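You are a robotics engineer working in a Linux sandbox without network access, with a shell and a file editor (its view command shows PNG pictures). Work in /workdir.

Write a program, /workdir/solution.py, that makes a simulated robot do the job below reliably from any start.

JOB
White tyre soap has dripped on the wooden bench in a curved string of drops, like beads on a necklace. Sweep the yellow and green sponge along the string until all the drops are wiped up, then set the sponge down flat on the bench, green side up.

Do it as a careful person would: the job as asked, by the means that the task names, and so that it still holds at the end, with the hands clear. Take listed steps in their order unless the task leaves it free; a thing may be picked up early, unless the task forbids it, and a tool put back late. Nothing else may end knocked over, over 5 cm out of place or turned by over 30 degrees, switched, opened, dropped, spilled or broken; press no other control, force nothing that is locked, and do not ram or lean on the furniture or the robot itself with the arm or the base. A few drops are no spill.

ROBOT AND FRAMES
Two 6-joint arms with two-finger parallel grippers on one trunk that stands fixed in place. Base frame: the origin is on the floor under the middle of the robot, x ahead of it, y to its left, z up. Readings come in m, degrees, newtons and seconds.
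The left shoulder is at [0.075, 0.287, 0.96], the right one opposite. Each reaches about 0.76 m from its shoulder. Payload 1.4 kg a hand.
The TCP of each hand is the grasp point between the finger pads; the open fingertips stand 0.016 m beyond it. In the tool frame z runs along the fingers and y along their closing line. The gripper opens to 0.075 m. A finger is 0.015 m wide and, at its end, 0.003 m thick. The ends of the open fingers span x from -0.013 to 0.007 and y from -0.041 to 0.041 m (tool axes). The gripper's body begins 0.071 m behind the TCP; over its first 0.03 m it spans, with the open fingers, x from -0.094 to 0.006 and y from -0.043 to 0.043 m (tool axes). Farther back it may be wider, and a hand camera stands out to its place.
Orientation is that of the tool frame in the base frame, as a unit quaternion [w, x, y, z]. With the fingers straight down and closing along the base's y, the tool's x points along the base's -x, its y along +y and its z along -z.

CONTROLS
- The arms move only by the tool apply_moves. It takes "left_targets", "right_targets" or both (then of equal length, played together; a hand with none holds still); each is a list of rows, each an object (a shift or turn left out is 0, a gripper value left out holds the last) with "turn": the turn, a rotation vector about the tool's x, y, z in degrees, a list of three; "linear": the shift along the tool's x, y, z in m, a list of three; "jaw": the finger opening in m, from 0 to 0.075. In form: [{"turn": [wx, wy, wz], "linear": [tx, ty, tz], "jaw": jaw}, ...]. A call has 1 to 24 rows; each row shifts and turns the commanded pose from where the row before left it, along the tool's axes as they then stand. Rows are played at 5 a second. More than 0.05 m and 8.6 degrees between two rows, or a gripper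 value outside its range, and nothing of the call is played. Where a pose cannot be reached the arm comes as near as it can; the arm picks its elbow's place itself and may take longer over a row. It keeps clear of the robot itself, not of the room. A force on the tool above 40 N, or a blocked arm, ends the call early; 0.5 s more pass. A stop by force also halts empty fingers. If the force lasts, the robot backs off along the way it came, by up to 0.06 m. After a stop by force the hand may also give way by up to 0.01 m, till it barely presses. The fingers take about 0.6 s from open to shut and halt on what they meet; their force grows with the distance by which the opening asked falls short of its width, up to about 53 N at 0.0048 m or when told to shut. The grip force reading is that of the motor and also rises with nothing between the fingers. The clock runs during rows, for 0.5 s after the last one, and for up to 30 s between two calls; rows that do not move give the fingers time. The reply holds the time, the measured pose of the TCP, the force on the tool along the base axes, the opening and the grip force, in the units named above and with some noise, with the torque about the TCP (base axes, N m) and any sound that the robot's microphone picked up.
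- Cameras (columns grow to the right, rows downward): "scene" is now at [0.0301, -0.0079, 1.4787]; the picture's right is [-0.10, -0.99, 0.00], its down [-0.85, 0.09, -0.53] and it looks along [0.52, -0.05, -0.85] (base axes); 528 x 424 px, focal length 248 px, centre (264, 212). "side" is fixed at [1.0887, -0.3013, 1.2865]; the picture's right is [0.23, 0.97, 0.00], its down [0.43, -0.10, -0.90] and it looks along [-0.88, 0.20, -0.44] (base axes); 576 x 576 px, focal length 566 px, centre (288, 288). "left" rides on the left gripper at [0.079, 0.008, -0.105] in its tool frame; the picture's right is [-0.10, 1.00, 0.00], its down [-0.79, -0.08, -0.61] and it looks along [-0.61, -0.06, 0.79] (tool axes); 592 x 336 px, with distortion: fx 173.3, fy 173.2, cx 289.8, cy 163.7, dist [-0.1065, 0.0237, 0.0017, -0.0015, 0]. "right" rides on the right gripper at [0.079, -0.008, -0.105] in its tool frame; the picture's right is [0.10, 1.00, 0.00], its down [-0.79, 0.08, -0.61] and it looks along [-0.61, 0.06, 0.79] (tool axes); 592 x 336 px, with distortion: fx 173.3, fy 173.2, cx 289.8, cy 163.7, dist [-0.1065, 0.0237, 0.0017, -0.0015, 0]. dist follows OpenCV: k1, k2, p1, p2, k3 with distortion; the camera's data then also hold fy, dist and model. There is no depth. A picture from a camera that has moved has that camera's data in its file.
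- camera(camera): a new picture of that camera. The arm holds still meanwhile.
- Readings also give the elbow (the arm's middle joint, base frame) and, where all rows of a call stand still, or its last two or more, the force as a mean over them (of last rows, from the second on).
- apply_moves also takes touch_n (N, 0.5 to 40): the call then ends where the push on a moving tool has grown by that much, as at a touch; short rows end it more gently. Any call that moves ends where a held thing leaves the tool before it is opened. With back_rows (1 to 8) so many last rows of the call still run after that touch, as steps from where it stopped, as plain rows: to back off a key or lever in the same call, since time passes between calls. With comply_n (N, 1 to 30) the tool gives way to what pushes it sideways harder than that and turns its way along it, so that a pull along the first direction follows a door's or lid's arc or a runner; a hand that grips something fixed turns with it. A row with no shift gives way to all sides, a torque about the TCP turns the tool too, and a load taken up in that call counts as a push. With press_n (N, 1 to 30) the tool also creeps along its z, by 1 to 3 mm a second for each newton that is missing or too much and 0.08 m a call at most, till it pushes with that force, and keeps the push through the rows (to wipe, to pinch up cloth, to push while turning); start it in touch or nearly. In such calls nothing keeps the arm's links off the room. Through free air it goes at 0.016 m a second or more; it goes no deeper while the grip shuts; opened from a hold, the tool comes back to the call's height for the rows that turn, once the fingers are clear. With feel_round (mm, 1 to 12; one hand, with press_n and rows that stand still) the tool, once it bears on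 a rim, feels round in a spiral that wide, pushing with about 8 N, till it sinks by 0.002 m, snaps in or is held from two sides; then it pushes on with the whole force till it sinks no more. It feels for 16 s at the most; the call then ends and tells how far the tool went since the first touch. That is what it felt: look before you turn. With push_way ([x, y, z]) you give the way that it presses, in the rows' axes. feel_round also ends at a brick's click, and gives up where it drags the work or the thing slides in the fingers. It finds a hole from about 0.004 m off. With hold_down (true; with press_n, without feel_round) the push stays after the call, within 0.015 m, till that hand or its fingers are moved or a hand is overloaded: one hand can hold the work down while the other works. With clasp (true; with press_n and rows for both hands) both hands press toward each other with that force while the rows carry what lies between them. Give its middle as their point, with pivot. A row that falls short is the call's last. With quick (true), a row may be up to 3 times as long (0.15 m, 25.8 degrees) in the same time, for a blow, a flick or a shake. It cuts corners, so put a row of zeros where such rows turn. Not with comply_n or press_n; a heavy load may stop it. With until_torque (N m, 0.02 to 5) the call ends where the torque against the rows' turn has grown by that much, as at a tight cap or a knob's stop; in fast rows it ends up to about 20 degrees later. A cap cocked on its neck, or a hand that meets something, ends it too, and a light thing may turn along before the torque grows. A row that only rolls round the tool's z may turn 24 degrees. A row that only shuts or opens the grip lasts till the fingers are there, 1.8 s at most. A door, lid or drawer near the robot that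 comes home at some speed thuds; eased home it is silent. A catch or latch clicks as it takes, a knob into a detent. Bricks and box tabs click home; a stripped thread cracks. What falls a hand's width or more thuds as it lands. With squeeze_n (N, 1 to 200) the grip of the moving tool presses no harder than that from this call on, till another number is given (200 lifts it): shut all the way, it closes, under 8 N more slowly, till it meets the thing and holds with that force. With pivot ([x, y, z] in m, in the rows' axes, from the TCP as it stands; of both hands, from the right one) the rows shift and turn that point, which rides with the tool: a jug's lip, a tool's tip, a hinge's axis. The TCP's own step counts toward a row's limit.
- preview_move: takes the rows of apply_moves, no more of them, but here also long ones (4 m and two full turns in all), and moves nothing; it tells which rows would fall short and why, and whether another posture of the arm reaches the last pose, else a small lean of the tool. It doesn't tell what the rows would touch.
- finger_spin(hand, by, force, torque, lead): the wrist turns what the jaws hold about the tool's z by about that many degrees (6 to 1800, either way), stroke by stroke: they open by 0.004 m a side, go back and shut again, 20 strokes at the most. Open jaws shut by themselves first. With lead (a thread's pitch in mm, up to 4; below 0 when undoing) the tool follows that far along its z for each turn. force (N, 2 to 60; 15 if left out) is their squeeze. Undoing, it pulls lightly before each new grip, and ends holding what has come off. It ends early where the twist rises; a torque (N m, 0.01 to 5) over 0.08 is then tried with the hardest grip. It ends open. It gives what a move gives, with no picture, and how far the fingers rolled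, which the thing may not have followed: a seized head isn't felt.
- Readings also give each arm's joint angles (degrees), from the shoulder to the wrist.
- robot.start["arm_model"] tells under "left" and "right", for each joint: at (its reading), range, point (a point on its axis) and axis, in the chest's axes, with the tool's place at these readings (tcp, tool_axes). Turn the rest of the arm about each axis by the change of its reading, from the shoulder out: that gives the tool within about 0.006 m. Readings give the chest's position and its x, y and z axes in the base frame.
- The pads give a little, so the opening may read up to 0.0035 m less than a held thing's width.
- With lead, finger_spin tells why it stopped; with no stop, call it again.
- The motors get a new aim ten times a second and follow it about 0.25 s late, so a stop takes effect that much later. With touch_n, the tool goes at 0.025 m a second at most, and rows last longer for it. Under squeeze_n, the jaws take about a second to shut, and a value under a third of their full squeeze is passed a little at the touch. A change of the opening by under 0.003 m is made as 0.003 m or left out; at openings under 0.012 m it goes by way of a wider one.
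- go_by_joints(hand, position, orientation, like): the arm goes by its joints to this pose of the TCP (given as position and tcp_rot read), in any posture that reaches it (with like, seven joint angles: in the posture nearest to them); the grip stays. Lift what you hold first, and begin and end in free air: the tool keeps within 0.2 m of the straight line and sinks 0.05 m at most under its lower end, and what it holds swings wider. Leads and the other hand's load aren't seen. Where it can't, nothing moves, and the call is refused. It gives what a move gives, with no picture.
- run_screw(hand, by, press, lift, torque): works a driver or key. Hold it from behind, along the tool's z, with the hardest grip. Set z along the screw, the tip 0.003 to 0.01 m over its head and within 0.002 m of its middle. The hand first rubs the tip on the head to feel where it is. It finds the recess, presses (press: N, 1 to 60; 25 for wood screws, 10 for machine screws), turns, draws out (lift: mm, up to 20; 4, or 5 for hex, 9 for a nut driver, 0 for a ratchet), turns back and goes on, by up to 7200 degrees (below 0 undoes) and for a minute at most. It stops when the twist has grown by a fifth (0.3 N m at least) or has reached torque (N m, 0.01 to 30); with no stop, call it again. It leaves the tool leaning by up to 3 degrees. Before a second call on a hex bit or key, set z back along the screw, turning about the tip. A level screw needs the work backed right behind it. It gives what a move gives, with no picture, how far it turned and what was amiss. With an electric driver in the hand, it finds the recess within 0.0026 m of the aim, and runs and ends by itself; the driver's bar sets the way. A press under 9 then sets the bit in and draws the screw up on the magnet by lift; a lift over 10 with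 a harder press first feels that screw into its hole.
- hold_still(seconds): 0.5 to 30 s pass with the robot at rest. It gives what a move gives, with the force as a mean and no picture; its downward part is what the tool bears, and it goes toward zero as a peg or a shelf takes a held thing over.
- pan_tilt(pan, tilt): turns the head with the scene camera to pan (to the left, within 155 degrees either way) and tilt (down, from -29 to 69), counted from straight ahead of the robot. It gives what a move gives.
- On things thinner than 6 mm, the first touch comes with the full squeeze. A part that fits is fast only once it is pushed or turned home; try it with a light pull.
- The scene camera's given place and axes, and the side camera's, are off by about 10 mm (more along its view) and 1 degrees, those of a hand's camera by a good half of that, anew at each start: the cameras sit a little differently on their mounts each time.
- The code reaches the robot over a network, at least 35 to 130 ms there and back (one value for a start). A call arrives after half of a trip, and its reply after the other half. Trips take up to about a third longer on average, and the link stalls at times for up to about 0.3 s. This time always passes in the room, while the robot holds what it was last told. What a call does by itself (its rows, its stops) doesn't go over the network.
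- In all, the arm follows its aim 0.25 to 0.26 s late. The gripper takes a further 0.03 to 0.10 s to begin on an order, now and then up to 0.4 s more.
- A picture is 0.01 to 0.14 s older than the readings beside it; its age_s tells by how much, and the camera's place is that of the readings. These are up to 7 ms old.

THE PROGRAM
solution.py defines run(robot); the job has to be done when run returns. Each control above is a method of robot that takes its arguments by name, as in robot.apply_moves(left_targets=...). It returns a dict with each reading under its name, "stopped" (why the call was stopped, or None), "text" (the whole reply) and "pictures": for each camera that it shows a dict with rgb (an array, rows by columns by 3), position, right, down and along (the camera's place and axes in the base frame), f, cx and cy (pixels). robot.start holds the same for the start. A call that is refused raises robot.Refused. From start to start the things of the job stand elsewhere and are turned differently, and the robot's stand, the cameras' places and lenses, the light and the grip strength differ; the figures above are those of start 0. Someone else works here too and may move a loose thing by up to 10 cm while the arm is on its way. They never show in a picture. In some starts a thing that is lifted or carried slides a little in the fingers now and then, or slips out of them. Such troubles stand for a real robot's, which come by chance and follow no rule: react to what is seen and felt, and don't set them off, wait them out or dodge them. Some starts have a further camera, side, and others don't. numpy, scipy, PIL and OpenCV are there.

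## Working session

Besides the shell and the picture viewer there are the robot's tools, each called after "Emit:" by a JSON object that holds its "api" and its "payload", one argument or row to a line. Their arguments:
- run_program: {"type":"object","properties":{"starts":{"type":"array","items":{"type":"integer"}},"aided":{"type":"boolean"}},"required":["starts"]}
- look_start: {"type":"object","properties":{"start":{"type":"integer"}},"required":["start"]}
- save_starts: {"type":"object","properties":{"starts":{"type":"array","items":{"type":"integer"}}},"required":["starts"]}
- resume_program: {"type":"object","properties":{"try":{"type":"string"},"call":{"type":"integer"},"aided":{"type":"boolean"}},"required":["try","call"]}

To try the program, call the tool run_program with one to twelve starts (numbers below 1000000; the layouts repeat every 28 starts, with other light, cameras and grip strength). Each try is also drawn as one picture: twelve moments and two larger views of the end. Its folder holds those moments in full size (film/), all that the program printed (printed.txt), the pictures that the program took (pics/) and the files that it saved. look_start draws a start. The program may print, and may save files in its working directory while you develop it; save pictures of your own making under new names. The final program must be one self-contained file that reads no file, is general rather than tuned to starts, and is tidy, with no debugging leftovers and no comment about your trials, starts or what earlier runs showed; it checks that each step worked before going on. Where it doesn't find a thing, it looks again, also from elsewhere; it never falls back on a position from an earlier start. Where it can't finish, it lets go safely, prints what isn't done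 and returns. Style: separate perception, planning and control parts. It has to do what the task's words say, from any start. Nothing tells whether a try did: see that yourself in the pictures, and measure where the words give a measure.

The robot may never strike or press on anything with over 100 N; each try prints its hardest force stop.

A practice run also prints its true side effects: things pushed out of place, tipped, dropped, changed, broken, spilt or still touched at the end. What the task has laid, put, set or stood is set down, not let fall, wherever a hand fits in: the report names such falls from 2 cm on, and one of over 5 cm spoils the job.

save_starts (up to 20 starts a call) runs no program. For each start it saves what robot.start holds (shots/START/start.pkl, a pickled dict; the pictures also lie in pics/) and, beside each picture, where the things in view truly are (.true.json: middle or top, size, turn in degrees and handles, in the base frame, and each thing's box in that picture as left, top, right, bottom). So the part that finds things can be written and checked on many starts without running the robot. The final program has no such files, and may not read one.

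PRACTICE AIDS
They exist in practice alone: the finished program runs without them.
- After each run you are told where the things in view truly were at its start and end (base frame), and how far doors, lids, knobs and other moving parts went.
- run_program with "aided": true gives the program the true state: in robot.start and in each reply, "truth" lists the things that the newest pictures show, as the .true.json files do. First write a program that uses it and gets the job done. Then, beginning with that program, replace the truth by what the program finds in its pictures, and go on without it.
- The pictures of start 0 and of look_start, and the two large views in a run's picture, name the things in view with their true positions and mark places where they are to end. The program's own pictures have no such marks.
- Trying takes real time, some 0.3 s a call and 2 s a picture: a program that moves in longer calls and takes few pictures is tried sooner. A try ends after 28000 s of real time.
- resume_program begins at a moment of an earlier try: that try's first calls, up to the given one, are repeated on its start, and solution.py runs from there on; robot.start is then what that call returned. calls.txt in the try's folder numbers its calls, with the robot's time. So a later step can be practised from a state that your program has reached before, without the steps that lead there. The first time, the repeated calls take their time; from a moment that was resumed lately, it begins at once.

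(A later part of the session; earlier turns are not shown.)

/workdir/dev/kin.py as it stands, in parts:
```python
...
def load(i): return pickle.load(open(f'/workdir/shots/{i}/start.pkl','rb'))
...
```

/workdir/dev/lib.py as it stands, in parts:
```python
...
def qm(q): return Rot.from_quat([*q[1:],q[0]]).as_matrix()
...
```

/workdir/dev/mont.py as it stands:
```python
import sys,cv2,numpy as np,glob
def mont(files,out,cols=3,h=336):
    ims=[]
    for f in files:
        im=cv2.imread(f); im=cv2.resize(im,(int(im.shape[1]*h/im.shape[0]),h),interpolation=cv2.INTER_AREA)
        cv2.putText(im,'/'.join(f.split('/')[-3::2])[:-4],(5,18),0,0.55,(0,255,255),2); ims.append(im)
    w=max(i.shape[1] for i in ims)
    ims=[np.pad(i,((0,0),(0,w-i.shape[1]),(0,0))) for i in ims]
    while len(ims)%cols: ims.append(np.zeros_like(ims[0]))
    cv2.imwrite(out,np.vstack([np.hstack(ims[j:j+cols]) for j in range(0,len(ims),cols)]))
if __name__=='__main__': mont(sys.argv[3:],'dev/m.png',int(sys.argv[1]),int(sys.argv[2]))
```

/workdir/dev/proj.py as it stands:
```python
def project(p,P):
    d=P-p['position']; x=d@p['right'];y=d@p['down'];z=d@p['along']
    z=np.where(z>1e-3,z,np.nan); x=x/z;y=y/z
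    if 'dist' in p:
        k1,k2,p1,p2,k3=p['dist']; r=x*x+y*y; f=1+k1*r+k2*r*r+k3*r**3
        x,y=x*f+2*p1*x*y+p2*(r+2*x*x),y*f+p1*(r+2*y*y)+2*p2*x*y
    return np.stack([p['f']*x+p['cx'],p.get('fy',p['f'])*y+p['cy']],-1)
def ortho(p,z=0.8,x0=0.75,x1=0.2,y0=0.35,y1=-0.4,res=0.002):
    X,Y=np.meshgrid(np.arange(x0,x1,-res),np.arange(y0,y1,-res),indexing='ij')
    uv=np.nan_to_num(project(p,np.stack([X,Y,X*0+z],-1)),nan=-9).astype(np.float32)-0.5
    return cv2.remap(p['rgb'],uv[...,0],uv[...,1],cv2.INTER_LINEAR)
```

View /workdir/dev/m.png

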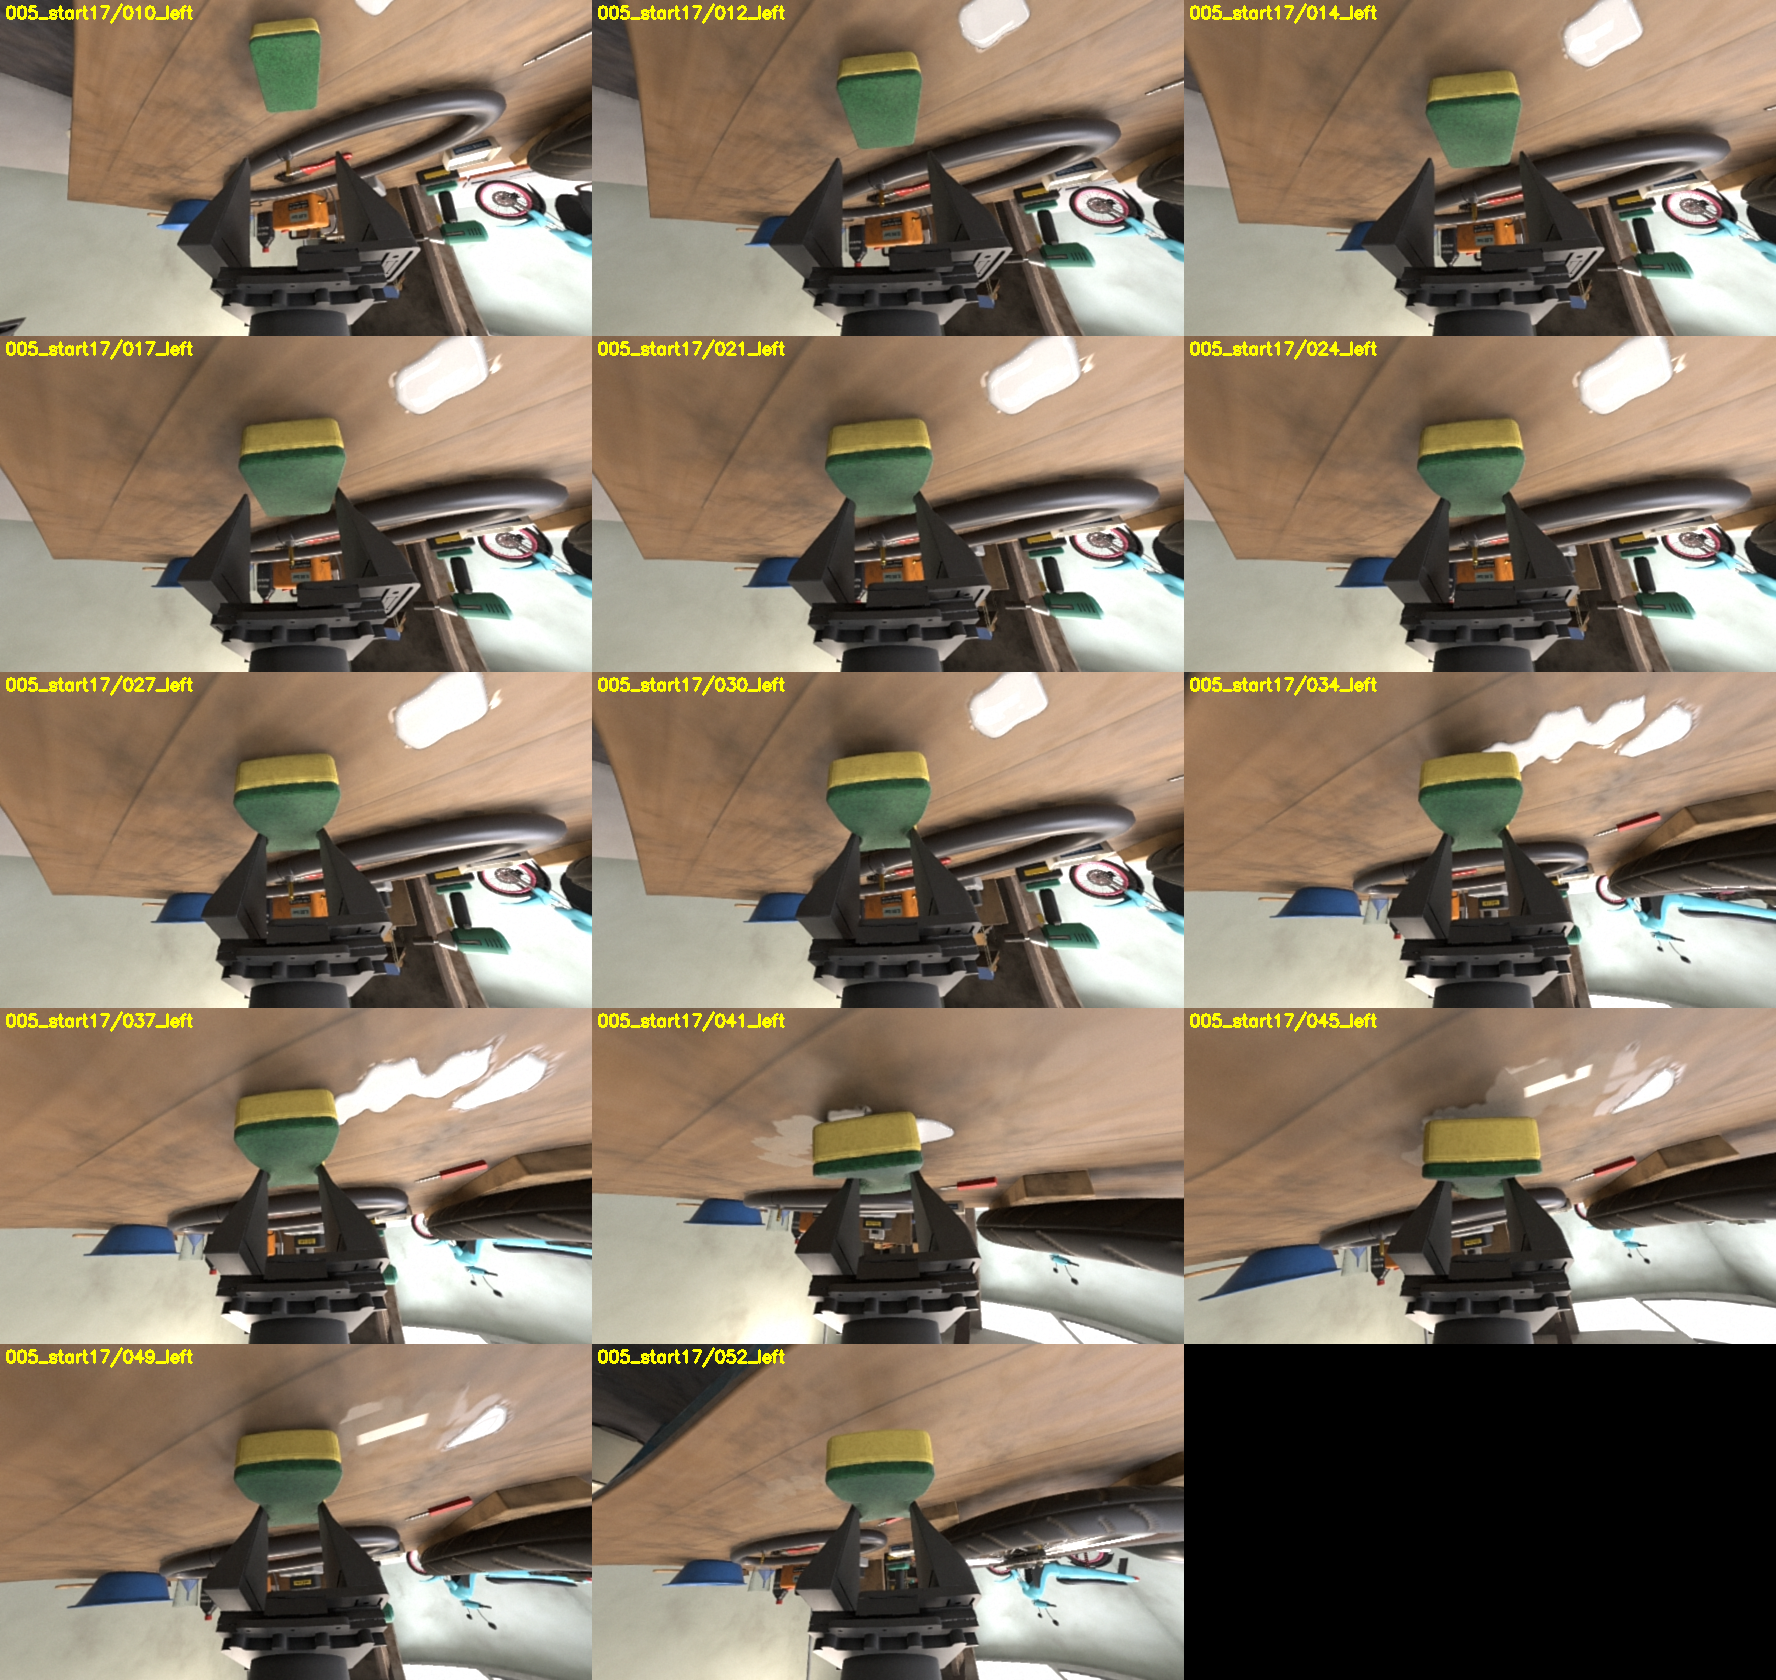

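```bash
cd /workdir; python3 dev/mont.py 3 576 runs/005_start17/pics/{018_side,028_side,038_side,042_side,046_side,053_side,005_scene,043_scene,054_scene}.png
```

```text
(no output)
```

View /workdir/dev/m.png

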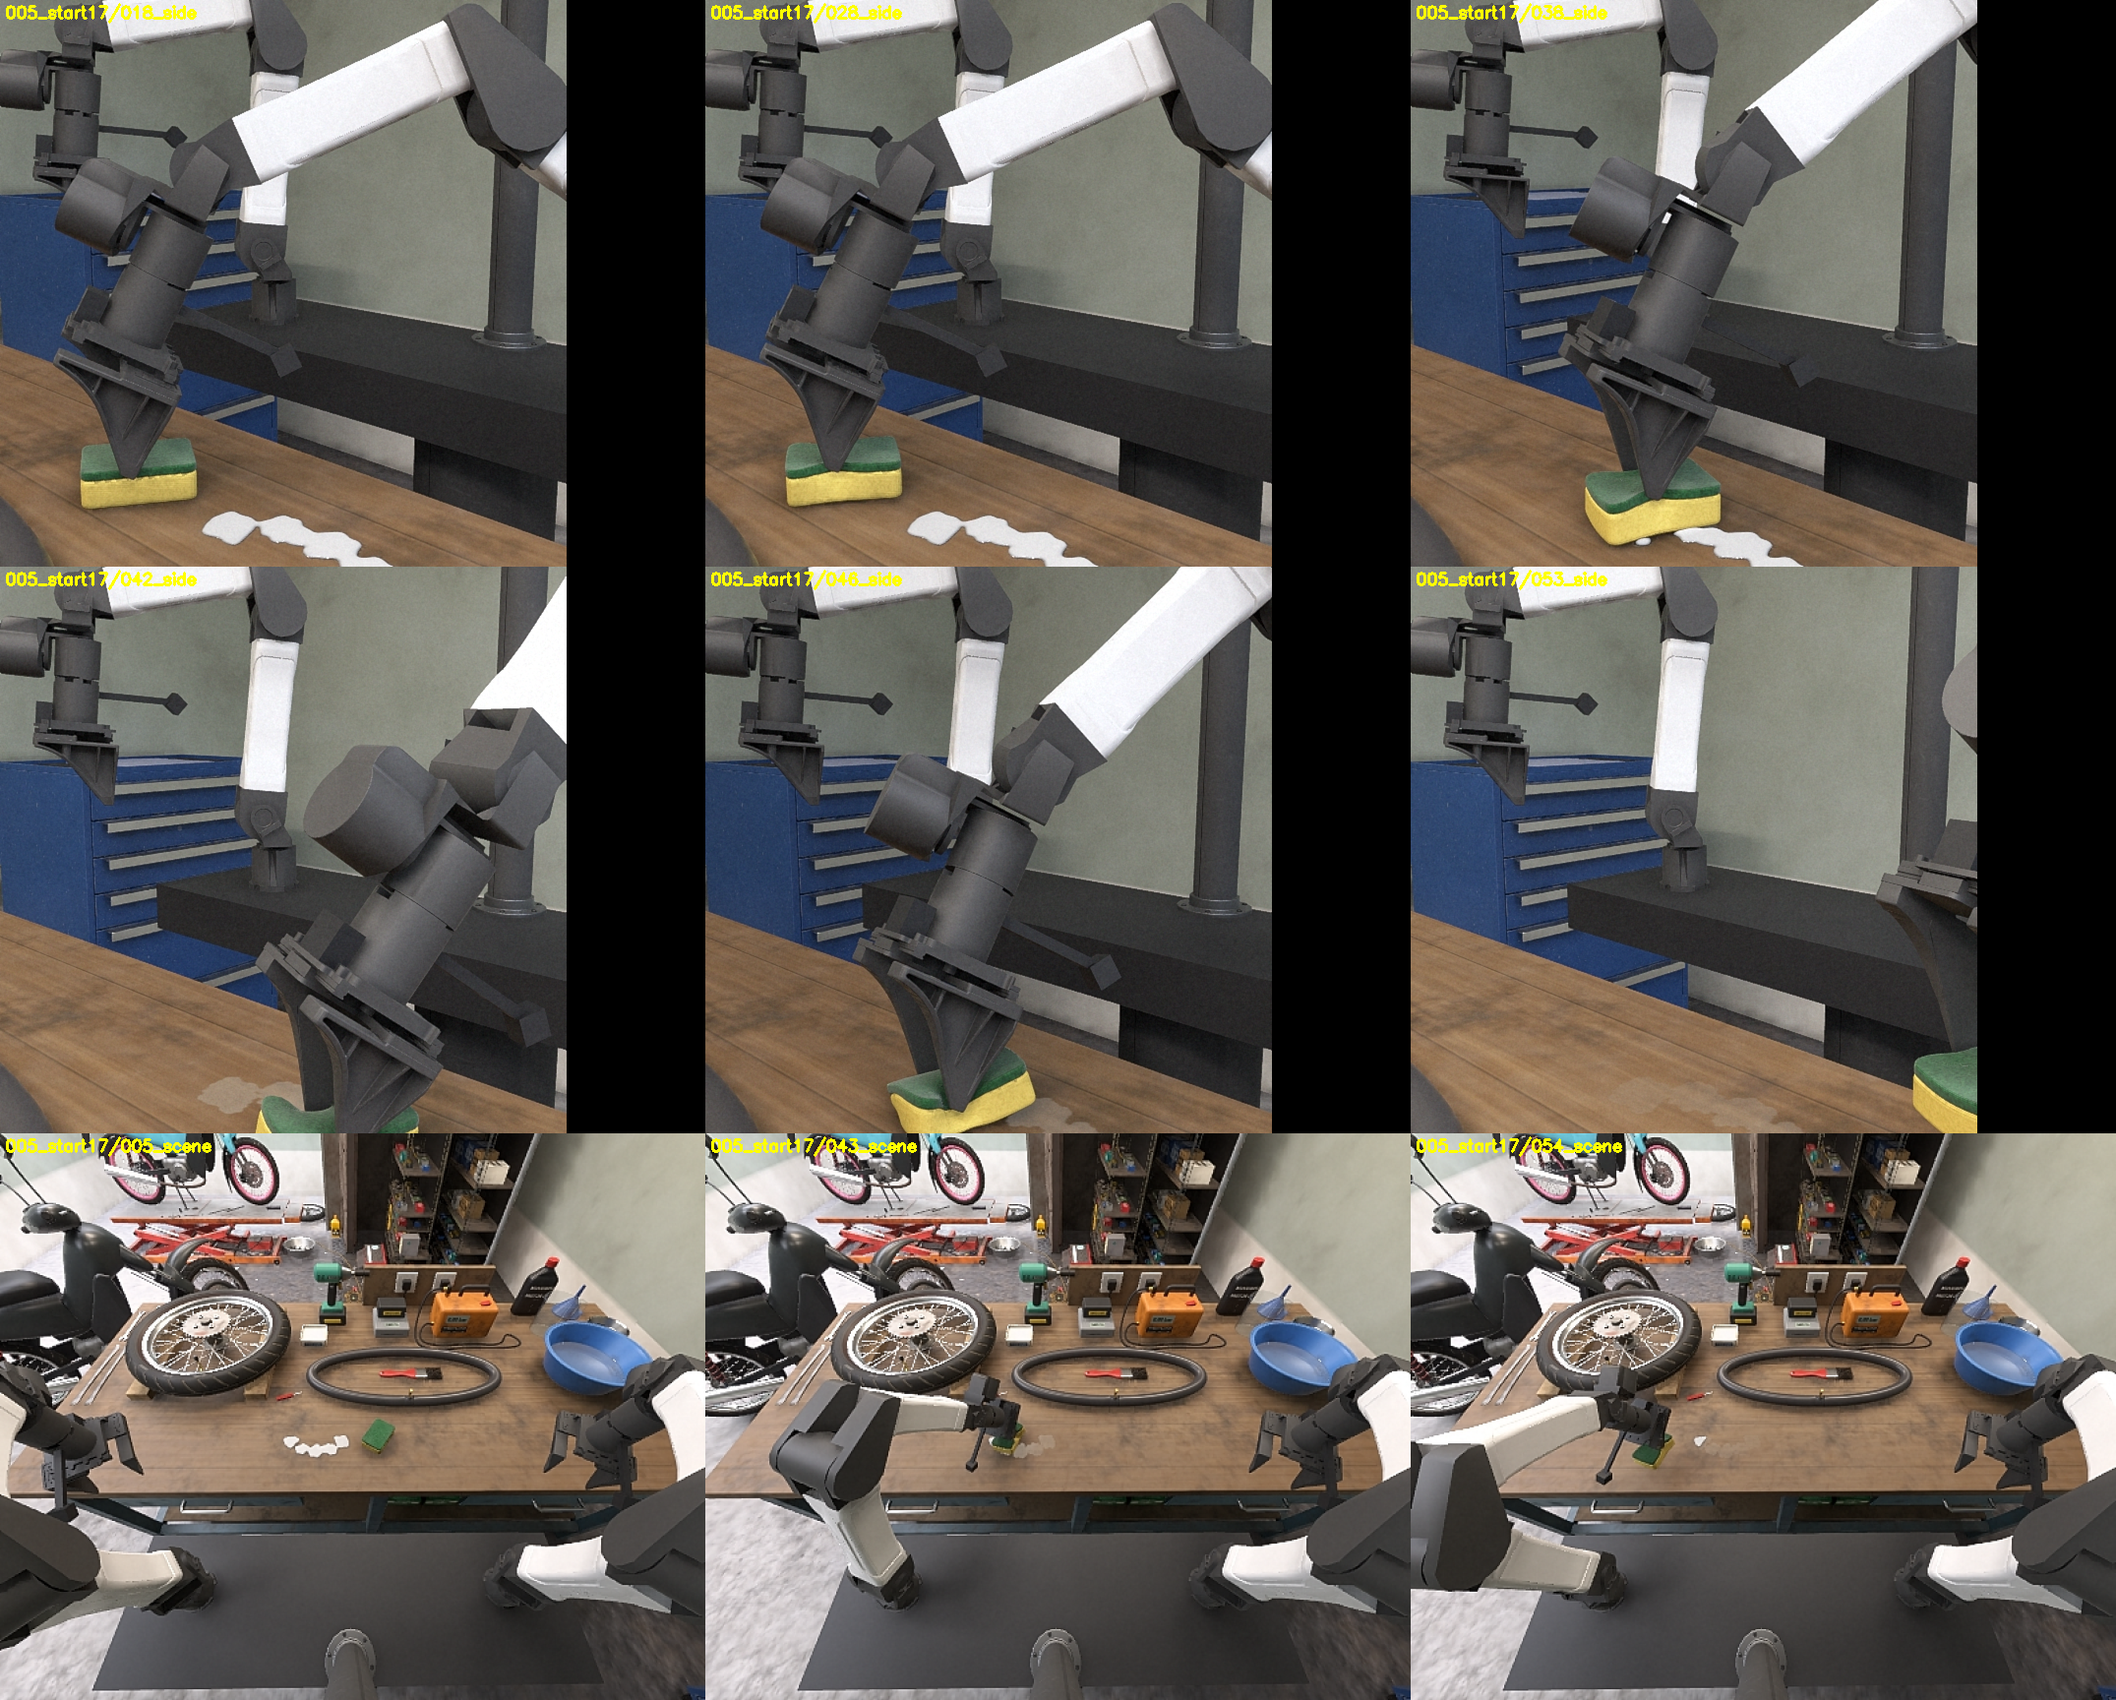

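```bash
cd /workdir; cat > dev/t2.py <<'E'
exec(open('dev/lib.py').read());exec(open('dev/proj.py').read())
ims=[]
for i,h in ((0,'left'),(0,'right'),(1,'left'),(2,'right'),(3,'left'),(5,'right'),(6,'left'),(7,'right')):
    s=pickle.load(open(f'shots/{i}/start.pkl','rb'));p=s['pictures'][h]
    R=qm(s[h+'_tcp_rot']);t=np.array(s[h+'_position'])
    im=cv2.resize(p['rgb'][110:230,205:365,::-1],None,fx=5,fy=5,interpolation=cv2.INTER_CUBIC)
    for x in (-0.013,0.007):
        for y in (-0.0375,0.0375):
            u=project(p,t+R@[x,y,0.016]); cv2.circle(im,tuple(((u-[205,110])*5).astype(int)),3,(0,0,255),-1)
    ims.append(im)
cv2.imwrite('dev/m.png',np.vstack([np.hstack(ims[j:j+2]) for j in range(0,6,2)]))
E
python3 dev/t2.py
```

```text
(no output)
```

View /workdir/dev/m.png

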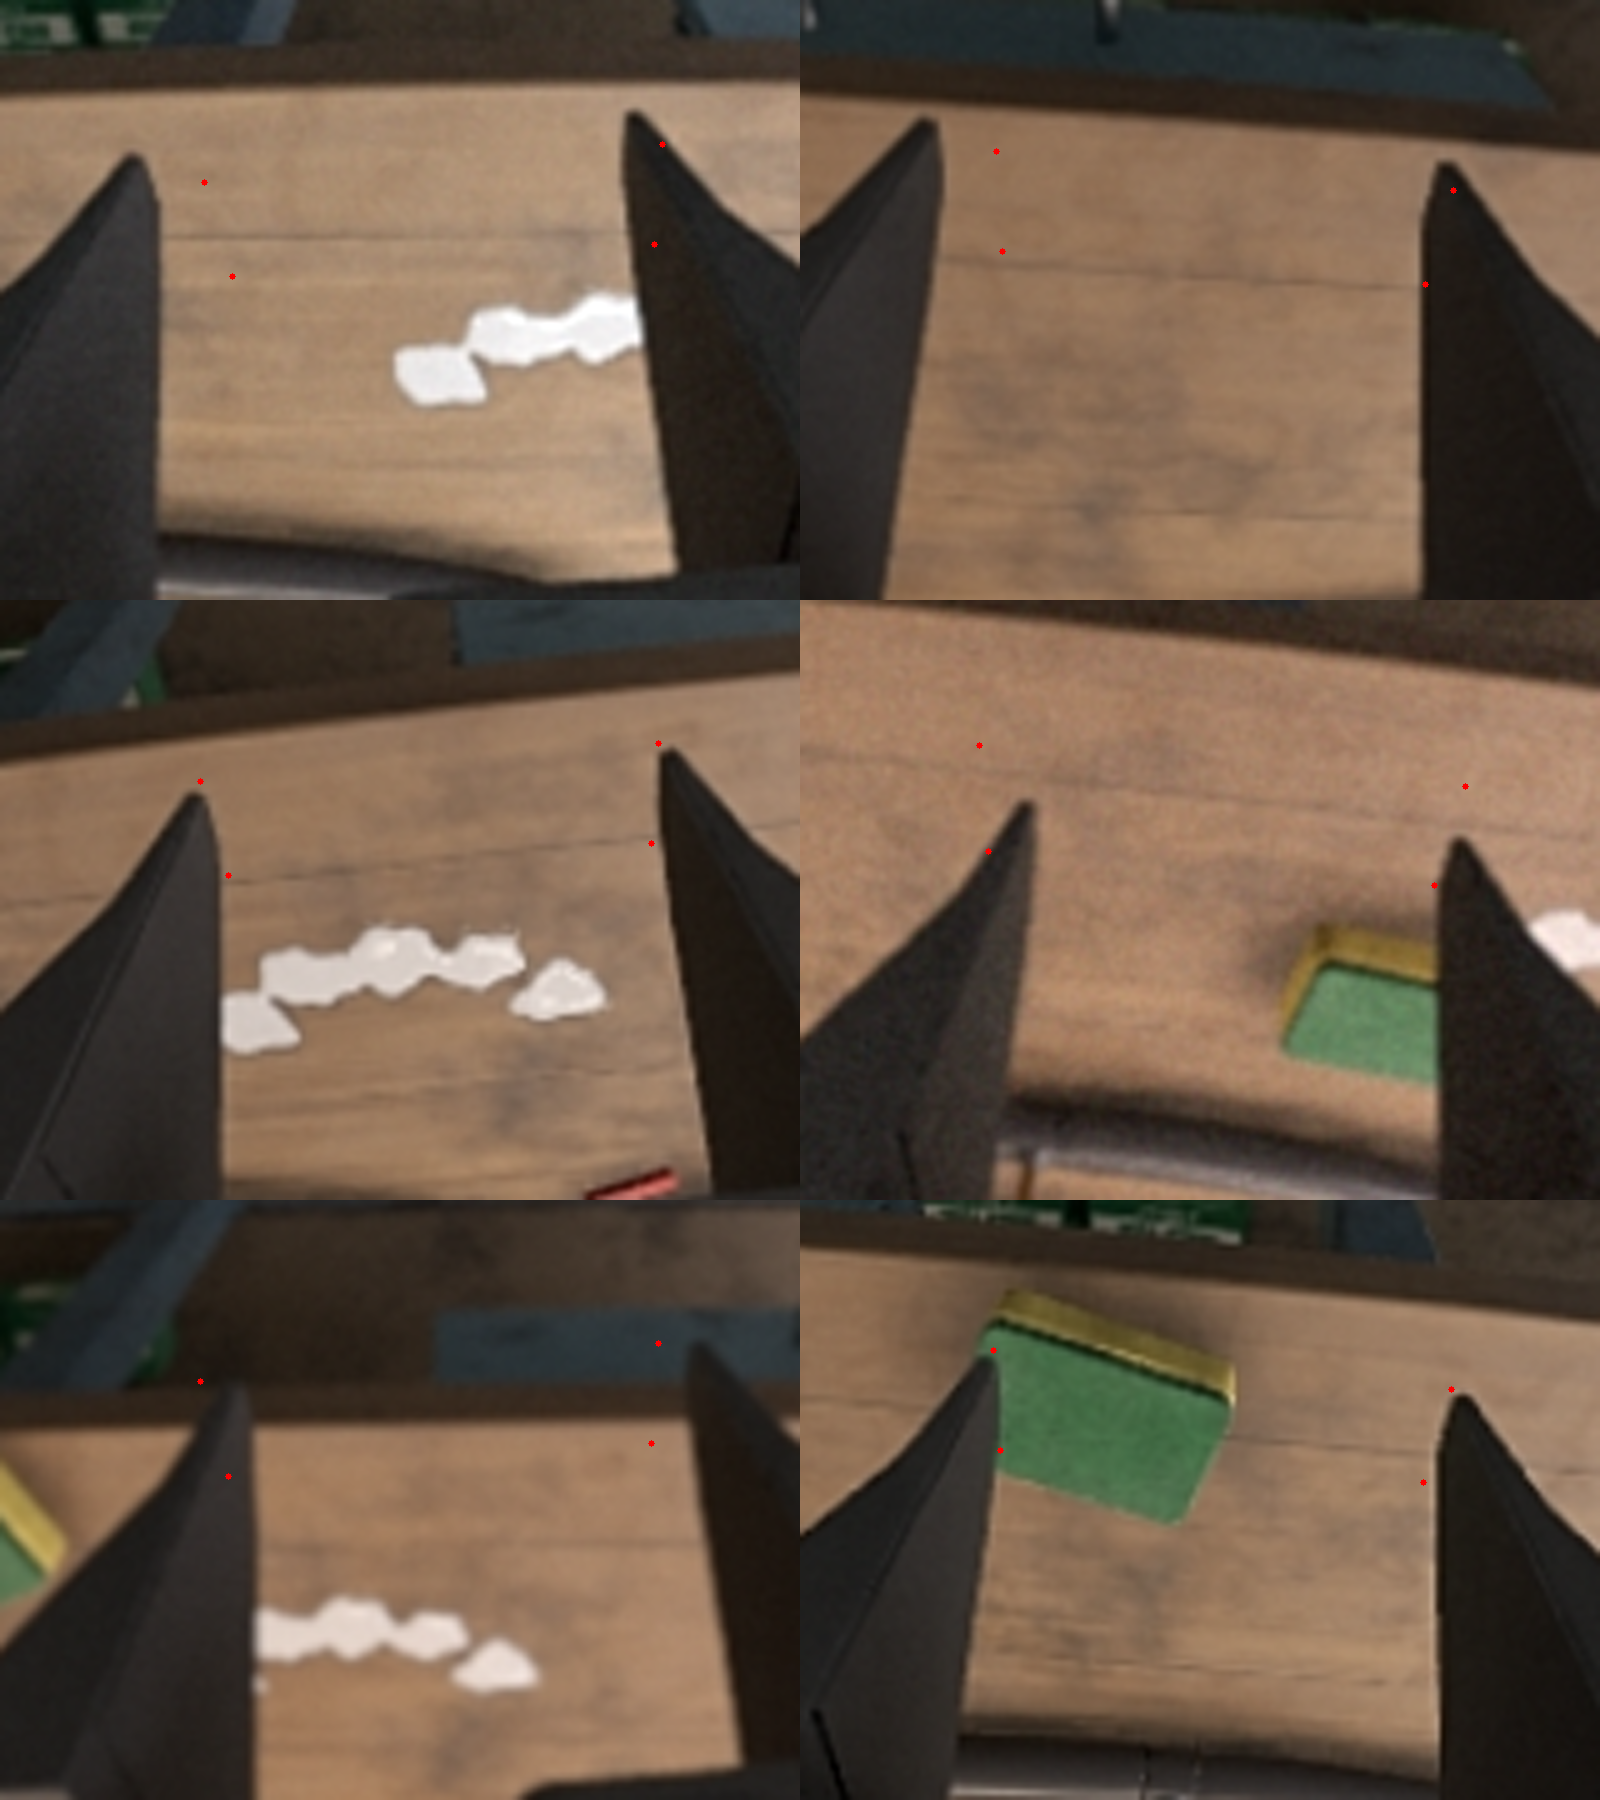

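```bash
cd /workdir; cat > dev/t3.py <<'E'
exec(open('dev/lib.py').read());exec(open('dev/proj.py').read())
import json
import warnings; warnings.simplefilter('ignore')
ch=[]
for i in range(40):
    s=pickle.load(open(f'shots/{i}/start.pkl','rb'))
    for c in ('scene','right','left'):
        p=s['pictures'][c]
        t=[t for t in json.load(open(f'shots/{i}/pics/000_{c}.true.json'))['things'] if t['name']=='sponge']
        im=cv2.GaussianBlur(p['rgb'],(0,0),0.7); hsv=cv2.cvtColor(im.astype(np.float32)/255,cv2.COLOR_RGB2HSV)
        o=cv2.cvtColor(ortho(p,x0=0.6,x1=0.43).astype(np.float32)/255,cv2.COLOR_RGB2HSV).reshape(-1,3)
        w=o[(o[:,0]>5)&(o[:,0]<45)&(o[:,1]>0.2)&(o[:,2]>0.25)]
        row=[np.percentile(w[:,0],[2,50,98]),np.percentile(w[:,1],[2,50,98]),np.percentile(w[:,2],[2,50,98])]
        if t and 'box' in t[0]:
            l,tp,r,b=t[0]['box']; x=hsv[max(tp,0):b,max(l,0):r].reshape(-1,3)
            g=x[(x[:,0]>85)&(x[:,0]<170)&(x[:,1]>0.2)]; y=x[(x[:,0]>38)&(x[:,0]<70)&(x[:,1]>0.35)]
            if len(g)>60 and len(y)>10: ch.append(np.concatenate(row+[np.median(g,0),np.median(y,0)]+[[c=='scene']]))
ch=np.array(ch)
for k in (1,0):
    c=ch[ch[:,-1]==k]; print(len(c));print(c.min(0).round(2));print(np.median(c,0).round(2));print(c.max(0).round(2))
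E
python3 dev/t3.py
```

```text
40
[ 16.67  22.33  24.     0.2    0.23   0.26   0.25   0.54   0.61 100.98   0.32   0.4   42.09   0.38   0.28   1.  ]
[ 24.81  27.52  34.21   0.23   0.36   0.42   0.32   0.62   0.71 120.     0.35   0.48  45.     0.5    0.42   1.  ]
[ 30.    33.66  39.17   0.29   0.44   0.54   0.42   0.82   0.95 141.     0.42   0.56  51.67   0.59   0.63   1.  ]
61
[12.97 22.11 26.96  0.2   0.23  0.33  0.26  0.52  0.62 89.23  0.21  0.34 40.    0.45  0.23  0.  ]
[ 23.53  26.54  33.     0.24   0.33   0.45   0.33   0.64   0.74 115.38   0.28   0.51  43.16   0.58   0.38   0.  ]
[ 28.5   32.    43.53   0.31   0.48   0.73   0.53   0.87   0.94 133.64   0.38   0.64  48.75   0.69   0.75   0.  ]
```

```bash
cd /workdir; mkdir -p src; cat > src/a_head.py <<'E'
"""Wipe a string of soap drops off the bench with the sponge, then set the sponge down.

Perception  The head camera maps the bench (bare wood, soap, sponge). A hand camera,
            calibrated on its own fingertips, locates the sponge for the grasp.
Planning    The arm model decides which hand holds the sponge, and at what lean, so that
            it reaches the whole string. If no single hold does, one hand first lays the
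            sponge down where such a hold exists.
Control     Moves are closed on the readings, and each step is checked before the next.

Lengths are in metres, angles in radians unless a name says otherwise. A pose is a pair
(position, rotation matrix) in the base frame.
"""
from dataclasses import dataclass, replace

import cv2
import numpy as np
from scipy import ndimage
from scipy.optimize import least_squares
from scipy.spatial.transform import Rotation

SIDES = {"left": 1.0, "right": -1.0}
UP = np.array([0.0, 0.0, 1.0])
FINGERS_DOWN = np.diag([-1.0, 1.0, -1.0])

SPONGE_LENGTH, SPONGE_WIDTH, SPONGE_HEIGHT = 0.090, 0.060, 0.032
SCOURER_HEIGHT = 0.008
USUAL_BENCH_HEIGHT = 0.80           # a first guess; the hand camera and touch refine it

JAW_OPEN, JAW_HOLD = 0.075, 0.036
FINGERTIPS = np.array([-0.003, 0.0, 0.016])     # between the fingers' ends, in the tool frame


class Setback(Exception):
    """A step did not work; the job goes on from a fresh look at the bench."""


def turned(vector):
    return Rotation.from_rotvec(vector).as_matrix()


def turn_between(first, second):
    """The rotation vector, in the axes of `first`, that takes it to `second`."""
    return Rotation.from_matrix(first.T @ second).as_rotvec()


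def heading(angle):
    return np.array([np.cos(angle), np.sin(angle), 0.0])


def wrapped(angle, period=2 * np.pi):
    return (angle + period / 2) % period - period / 2


E
cat > src/b_perc.py <<'E'
# ----------------------------------------------------------------------------- perception

WOOD_COLOUR = np.array([160.0, 128.0, 102.0])
FINGER_CORNERS = np.array([[0.006, -0.039, 0.015], [0.006, 0.039, 0.015]])


def hue_saturation_value(rgb):
    return np.moveaxis(cv2.cvtColor(rgb / np.float32(255), cv2.COLOR_RGB2HSV), -1, 0)


def wood_mask(rgb):
    hue, saturation, value = hue_saturation_value(rgb)
    return (hue > 10) & (hue < 40) & (saturation > 0.15) & (saturation < 0.65) & (value > 0.3)


def balanced(rgb):
    """The picture, smoothed and scaled so that the bench always has the same colour."""
    rgb = cv2.GaussianBlur(rgb.astype(np.float32), (0, 0), 0.6)
    wood = wood_mask(rgb)
    if wood.sum() < 500:
        return rgb
    return rgb * (WOOD_COLOUR / np.median(rgb[wood], axis=0)).astype(np.float32)


class View:
    """A picture together with the geometry of its camera."""

    def __init__(self, picture, shift=0.0):
        self.rgb = balanced(picture["rgb"])
        self.position = np.array(picture["position"], float) + shift
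        self.axes = np.array([picture["right"], picture["down"], picture["along"]], float)
        self.matrix = np.array([[picture["f"], 0, picture["cx"] - 0.5],
                                [0, picture.get("fy", picture["f"]), picture["cy"] - 0.5],
                                [0, 0, 1.0]])
        self.distortion = np.array(picture.get("dist", np.zeros(5)), float)

    def flat(self, points):
        """Where points fall in the ideal image plane at unit distance."""
        local = (points - self.position) @ self.axes.T
        return local[..., :2] / np.maximum(local[..., 2:], 1e-3)

    def pixels(self, points):
        x, y = np.moveaxis(self.flat(points), -1, 0)
        k1, k2, p1, p2, k3 = self.distortion
        r2 = x * x + y * y
        radial = 1 + r2 * (k1 + r2 * (k2 + r2 * k3))
        bent = np.stack([x * radial + 2 * p1 * x * y + p2 * (r2 + 2 * x * x),
                         y * radial + 2 * p2 * x * y + p1 * (r2 + 2 * y * y)], -1)
        return bent * np.diag(self.matrix)[:2] + self.matrix[:2, 2]

    def undistorted(self, pixels):
        pixels = np.array(pixels, float).reshape(-1, 1, 2)
        return cv2.undistortPoints(pixels, self.matrix, self.distortion)[:, 0]

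    def rays(self, pixels):
        rays = self.undistorted(pixels) @ self.axes[:2] + self.axes[2]
        return rays / np.linalg.norm(rays, axis=1, keepdims=True)

    def on_level(self, pixel, height):
        """The point at that height which the pixel shows, or None above the horizon."""
        ray = self.rays([pixel])[0]
        if ray[2] > -0.1:
            return None
        return self.position + ray * (height - self.position[2]) / ray[2]


def find_fingertip(view, expected, reach=26, zoom=3):
    """The apex of the dark finger near that pixel, or None unless it stands out clearly."""
    corner = np.round(expected).astype(int) - reach
    window = view.rgb[corner[1]:corner[1] + 2 * reach, corner[0]:corner[0] + 2 * reach, 0]
    red = cv2.resize(window, None, fx=zoom, fy=zoom, interpolation=cv2.INTER_CUBIC)
    dark, light = np.percentile(red[-4 * zoom:], 8), np.percentile(red, 70)
    labels, _ = ndimage.label(red < (dark + light) / 2)
    feet = labels[-1][labels[-1] > 0]
    if light < 1.6 * dark or not len(feet):
        return None
    finger = labels == np.bincount(feet).argmax()
    top = np.flatnonzero(finger.any(axis=1))[0]
    widths = finger[top:top + 12 * zoom].sum(axis=1) / zoom
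    if top < zoom or len(widths) < 12 * zoom or widths[4 * zoom] > 9 or not 6 < widths[-1] < 18:
        return None
    column = np.nonzero(finger[top:top + 2 * zoom])[1].mean()
    return corner + (np.array([column + 0.5, top]) / zoom - 0.5)


def find_camera_shift(view, tool):
    """How far the hand camera sits from its given place (tool axes), from the open fingers."""
    corners = tool[0] + FINGER_CORNERS @ tool[1].T
    tips = [find_fingertip(view, pixel) for pixel in view.pixels(corners)]
    if any(tip is None for tip in tips):
        return None
    across = [np.eye(3) - np.outer(ray, ray) for ray in view.rays(tips)]
    position = np.linalg.solve(sum(across), sum(a @ c for a, c in zip(across, corners)))
    miss = max(np.linalg.norm(a @ (c - position)) for a, c in zip(across, corners))
    shift = tool[1].T @ (position - view.position)
    return shift if miss < 0.002 and np.linalg.norm(shift) < 0.035 else None


@dataclass
class Sponge:
    base: np.ndarray        # the middle of its underside
    yaw: float              # the direction of its length
    tilt: np.ndarray        # the rotation from the camera's given axes to its true ones
    misfit: float = 0.0


def rounded_slab(low, high, radius=0.008, bevel=0.002):
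    """Points on the hull of a layer of the sponge, in the sponge's own frame."""
    angles = np.radians(np.concatenate([np.linspace(a, a + 90, 5) for a in range(0, 360, 90)]))
    quadrants = np.repeat([[1, 1], [-1, 1], [-1, -1], [1, -1]], 5, axis=0)
    centres = quadrants * (np.array([SPONGE_LENGTH, SPONGE_WIDTH]) / 2 - radius)
    outward = np.column_stack([np.cos(angles), np.sin(angles)])
    rings = [(radius - bevel, low), (radius, low + bevel), (radius, high - bevel), (radius - bevel, high)]
    return np.vstack([np.column_stack([centres + r * outward, np.full(20, z)]) for r, z in rings])


SPONGE_HULLS = (rounded_slab(SPONGE_HEIGHT - SCOURER_HEIGHT, SPONGE_HEIGHT),
                rounded_slab(0.0, SPONGE_HEIGHT))
COMPASS = np.array([heading(a)[:2] for a in np.linspace(0, 2 * np.pi, 36, endpoint=False)]).T


def sponge_masks(view):
    """The green and the yellow pixels."""
    red, green, blue = np.moveaxis(view.rgb, -1, 0)
    hue, saturation, value = hue_saturation_value(view.rgb)
    greens = (green > red + 3) & (green > blue + 6) & (saturation > 0.14)
    yellows = (hue > 39) & (hue < 75) & (saturation > 0.42) & (value > 0.15) & ~greens
    return greens, yellows


def extents(view, mask):
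    """How far a region reaches in each compass direction, and where the frame doesn't cut it."""
    pixels = np.argwhere(mask & ~ndimage.binary_erosion(mask))[:, ::-1]
    reach = view.undistorted(pixels) @ COMPASS
    farthest = pixels[reach.argmax(axis=0)]
    inside = ((farthest > 1) & (farthest < np.array(mask.shape[::-1]) - 2)).all(axis=1)
    return reach.max(axis=0) + 0.4 / view.matrix[0, 0], inside


def fit_sponge(view, regions, guess, pivot, tilt_doubt, height_doubt):
    """Fit the sponge's shape to its green and its whole outline.

    The camera may be tilted about `pivot` against its given axes; that is fitted too.
    """
    seen = [extents(view, region) for region in regions]
    focal = view.matrix[0, 0]

    def outline_errors(x):
        attitude, tilt = turned(UP * x[3]), turned([x[4], x[5], 0.0])
        errors = []
        for hull, (reach, inside) in zip(SPONGE_HULLS, seen):
            points = pivot + (hull @ attitude.T + x[:3] - pivot) @ tilt
            errors.append(focal * inside * ((view.flat(points) @ COMPASS).max(axis=0) - reach))
        return np.concatenate(errors)

    def errors(x):
        priors = 2 * np.array([(x[2] - guess[2]) / height_doubt, x[4] / tilt_doubt, x[5] / tilt_doubt])
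        outline = outline_errors(x)
        return np.concatenate([outline / (1 + (outline / 1.5) ** 2) ** 0.25, priors])

    fits = [least_squares(errors, [*guess, yaw, 0.0, 0.0], x_scale=[0.01] * 3 + [0.1] * 3, max_nfev=40)
            for yaw in np.radians([0, 60, 120])]
    x = min(fits, key=lambda fit: fit.cost).x
    misfit = np.abs(outline_errors(x)).mean() / focal * np.linalg.norm(x[:3] - view.position)
    return Sponge(x[:3], wrapped(x[3], np.pi), turned([x[4], x[5], 0.0]), misfit)


def find_sponge(view, bench_height, tool=None):
    """The sponge lying green side up on the bench, or None. `tool` is given for a hand camera."""
    greens, yellows = sponge_masks(view)
    greens = ndimage.binary_opening(greens, iterations=1 if tool is None else 2)
    yellows = ndimage.binary_opening(yellows) if tool is not None else yellows
    bodies, _ = ndimage.label(ndimage.binary_closing(greens | yellows) | greens)
    labels, count = ndimage.label(greens)
    areas = np.bincount(labels.ravel())
    wood = wood_mask(view.rgb)
    found = []
    for label in 1 + np.flatnonzero(areas[1:] > 60):
        green = labels == label
        top = view.on_level(ndimage.center_of_mass(green)[::-1], bench_height + SPONGE_HEIGHT)
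        if top is None or not (0.2 < top[0] < 0.9 and abs(top[1]) < 0.7):
            continue
        sight = top - view.position
        expected = (SPONGE_LENGTH * SPONGE_WIDTH * -sight[2] * view.matrix[0, 0] ** 2
                    / (sight @ view.axes[2]) ** 3)
        body = bodies == bodies[green][0]
        ring = ndimage.binary_dilation(body, iterations=5) & ~ndimage.binary_dilation(body, iterations=2)
        if not 0.35 < areas[label] / expected < 2.5 or wood[ring].mean() < 0.3:
            continue
        guess = top - SPONGE_HEIGHT * UP
        if tool is None:
            found.append(fit_sponge(view, (green, body), guess, view.position, 0.001, 0.001))
        else:
            found.append(fit_sponge(view, (green, body), guess, tool[0], np.radians(4), 0.012))
    found = [sponge for sponge in found if sponge.misfit < 0.004]
    return min(found, key=lambda sponge: sponge.misfit, default=None)


E
cat > dev/t4.py <<'E'
exec(open('src/a_head.py').read());exec(open('src/b_perc.py').read())
import pickle,json,time
np.set_printoptions(precision=4,suppress=True,linewidth=160)
def qm(q): return Rotation.from_quat([*q[1:],q[0]]).as_matrix()
sh={'left':[],'right':[]}
for i in range(40):
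    s=pickle.load(open(f'shots/{i}/start.pkl','rb'))
    t=[t for t in json.load(open(f'shots/{i}/pics/000_scene.true.json'))['things'] if t['name']=='sponge']
    t0=time.time();sp=find_sponge(View(s['pictures']['scene']),0.8);dt=time.time()-t0
    out=f'{i} {dt:.1f}s '
    if t and sp:
        c=np.array(t[0]['corners'])[:,:2]; e=max([c[1]-c[0],c[2]-c[1]],key=np.linalg.norm)
        out+=f"{(1000*(sp.base[:2]-t[0]['centre'][:2])).round()} {np.degrees(wrapped(sp.yaw-np.arctan2(e[1],e[0]),np.pi)):.1f} mis {sp.misfit*1000:.1f}"
    else: out+=f'{bool(t)} {sp}'
    for h in sh:
        x=find_camera_shift(View(s['pictures'][h]),(np.array(s[h+'_position']),qm(s[h+'_tcp_rot'])))
        out+=f'  {h} {None if x is None else (x*1000).round(1)}'
        if x is not None: sh[h].append(x)
    print(out)
for h in sh: print(h,len(sh[h]),np.mean(sh[h],0)*1000,np.std(sh[h],0)*1000)
E
python3 dev/t4.py
```

```text
0 0.1s [-26.  -5.] 0.2 mis 1.6  left [-9.8  7.1  3.3]  right [-10.8   6.8   7.2]
1 0.1s [ 21. -12.] 7.0 mis 2.0  left [-0.  -0.3  0.3]  right [-4.7 -6.4  0.3]
2 0.1s [-9. -3.] 2.0 mis 1.6  left [-5.1 -1.4  2. ]  right [ 17.1  -5.4 -13.2]
3 0.1s [-2. -1.] -0.8 mis 3.4  left None  right [  7.8   1.6 -11.4]
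4 0.1s [18.  6.] 0.1 mis 3.6  left [ 7.7  4.4 -2. ]  right None
5 0.1s [-11.  14.] 1.5 mis 3.9  left [ 7.9  6.  -2.9]  right [-0.7 -0.4 -0.2]
6 0.1s [-8. 20.] 1.5 mis 1.2  left [ 2.8 -5.4  2.4]  right [-10.6   1.4  10.1]
7 0.1s [13.  7.] 1.1 mis 2.5  left None  right None
8 0.1s [-15.   4.] 1.2 mis 2.7  left [-2.2  2.3  0.7]  right None
9 0.1s True None  left None  right None
10 0.1s [  4. -19.] -1.4 mis 2.8  left None  right None
11 0.1s [-3. -9.] 3.5 mis 3.4  left None  right None
12 0.1s [-22. -16.] -0.2 mis 0.8  left [ 6.7  5.8 -1.5]  right [-3.5  1.3 11.5]
13 0.1s [ -7. -21.] 3.7 mis 3.4  left [0.8 0.8 1.4]  right [0.  0.7 1.5]
14 0.1s [ -2. -11.] -1.8 mis 1.5  left None  right None
15 0.1s [ 9. -1.] 0.1 mis 3.1  left None  right None
16 0.0s [-14.   2.] 0.5 mis 1.5  left None  right None
17 0.1s [-10.  14.] 5.2 mis 3.4  left None  right None
18 0.0s [-10.   8.] 2.6 mis 0.9  left None  right None
19 0.1s True None  left None  right [-0.1 -4.5 -1. ]
20 0.1s True None  left [-4.6  5.9  9.7]  right None
21 0.1s [27. 17.] 0.5 mis 2.8  left None  right None
22 0.1s [ -4. -26.] -0.6 mis 1.1  left [3.1 1.3 2.6]  right [ 3.1 -3.8 -5.5]
23 0.1s [ 6. -2.] -2.2 mis 2.6  left None  right None
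24 0.1s True None  left None  right [-1.1 -0.9  4.6]
25 0.1s [4. 2.] 3.5 mis 1.5  left None  right None
26 0.1s [ 1. 13.] 0.8 mis 1.4  left [1.8 3.3 3.7]  right None
27 0.1s True None  left [-3.6  6.3  4.7]  right [-3.1  1.7  3.8]
28 0.1s [11. -7.] -1.3 mis 1.9  left [ 7.3  0.4 -5. ]  right [-8.2  1.8 12.7]
29 0.1s [19.  8.] 0.1 mis 1.4  left [-5.   6.4  3.5]  right [  9.7  -3.4 -12.7]
30 0.1s True None  left [ 2.6  1.  -7.3]  right [0.7 6.2 6.5]
31 0.1s [-0. -3.] 0.9 mis 2.6  left [-0.5  0.9  7.5]  right [ 3.5 -1.1  5. ]
32 0.0s [ 16. -14.] -2.1 mis 1.9  left [-4.6  6.4 -2.1]  right [-2.4 -2.1 -0.9]
33 0.1s True None  left None  right [ 6.2 -2.9  7.5]
34 0.1s [ -5. -10.] 0.5 mis 2.1  left [-2.   0.7  2.2]  right [0.5 0.9 4.9]
35 0.1s True None  left [-3.5  3.8 -1.5]  right [-4.4 -1.5 -7.2]
36 0.1s [ 11. -13.] 0.1 mis 1.7  left [3.8 1.4 2. ]  right [-1.7  2.1  8.9]
37 0.0s [ 3. -8.] 0.4 mis 2.3  left [ 4.2  0.2 -0.8]  right [-4.8  4.1 -0.3]
38 0.1s [-7. 14.] -0.1 mis 1.6  left None  right None
39 0.1s [-17.  -5.] -0.3 mis 1.7  left [4.8 3.3 0.5]  right None
left 23 [0.5462 2.6294 1.0259] [4.7623 3.0551 3.7059]
right 22 [-0.3341 -0.1767  1.4697] [6.3843 3.383  7.4377]
```

```bash
cd /workdir; cat > dev/t5.py <<'E'
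exec(open('src/a_head.py').read());exec(open('src/b_perc.py').read())
import pickle,json,time
ims=[]
for i in (3,4,5,9,11,19,20,24,27,30,33,35,12,18,6,0):
    s=pickle.load(open(f'shots/{i}/start.pkl','rb'))
    t=[t for t in json.load(open(f'shots/{i}/pics/000_scene.true.json'))['things'] if t['name']=='sponge'][0]
    v=View(s['pictures']['scene']); g,y=sponge_masks(v)
    l,tp,r,b=t['box'];cx,cy=(l+r)//2,(tp+b)//2
    sl=np.s_[cy-25:cy+25,cx-25:cx+25]
    a=np.clip(v.rgb[sl][...,::-1],0,255).astype(np.uint8); m=a.copy();m[g[sl]]=(0,255,0);m[y[sl]]=(0,255,255)
    im=cv2.resize(np.hstack([a,m]),None,fx=4,fy=4,interpolation=cv2.INTER_NEAREST); cv2.putText(im,str(i),(5,18),0,0.6,(255,255,255),2);ims.append(im)
cv2.imwrite('dev/m.png',np.vstack([np.hstack(ims[j:j+4]) for j in range(0,16,4)]))
E
python3 dev/t5.py
```

```text
(no output)
```

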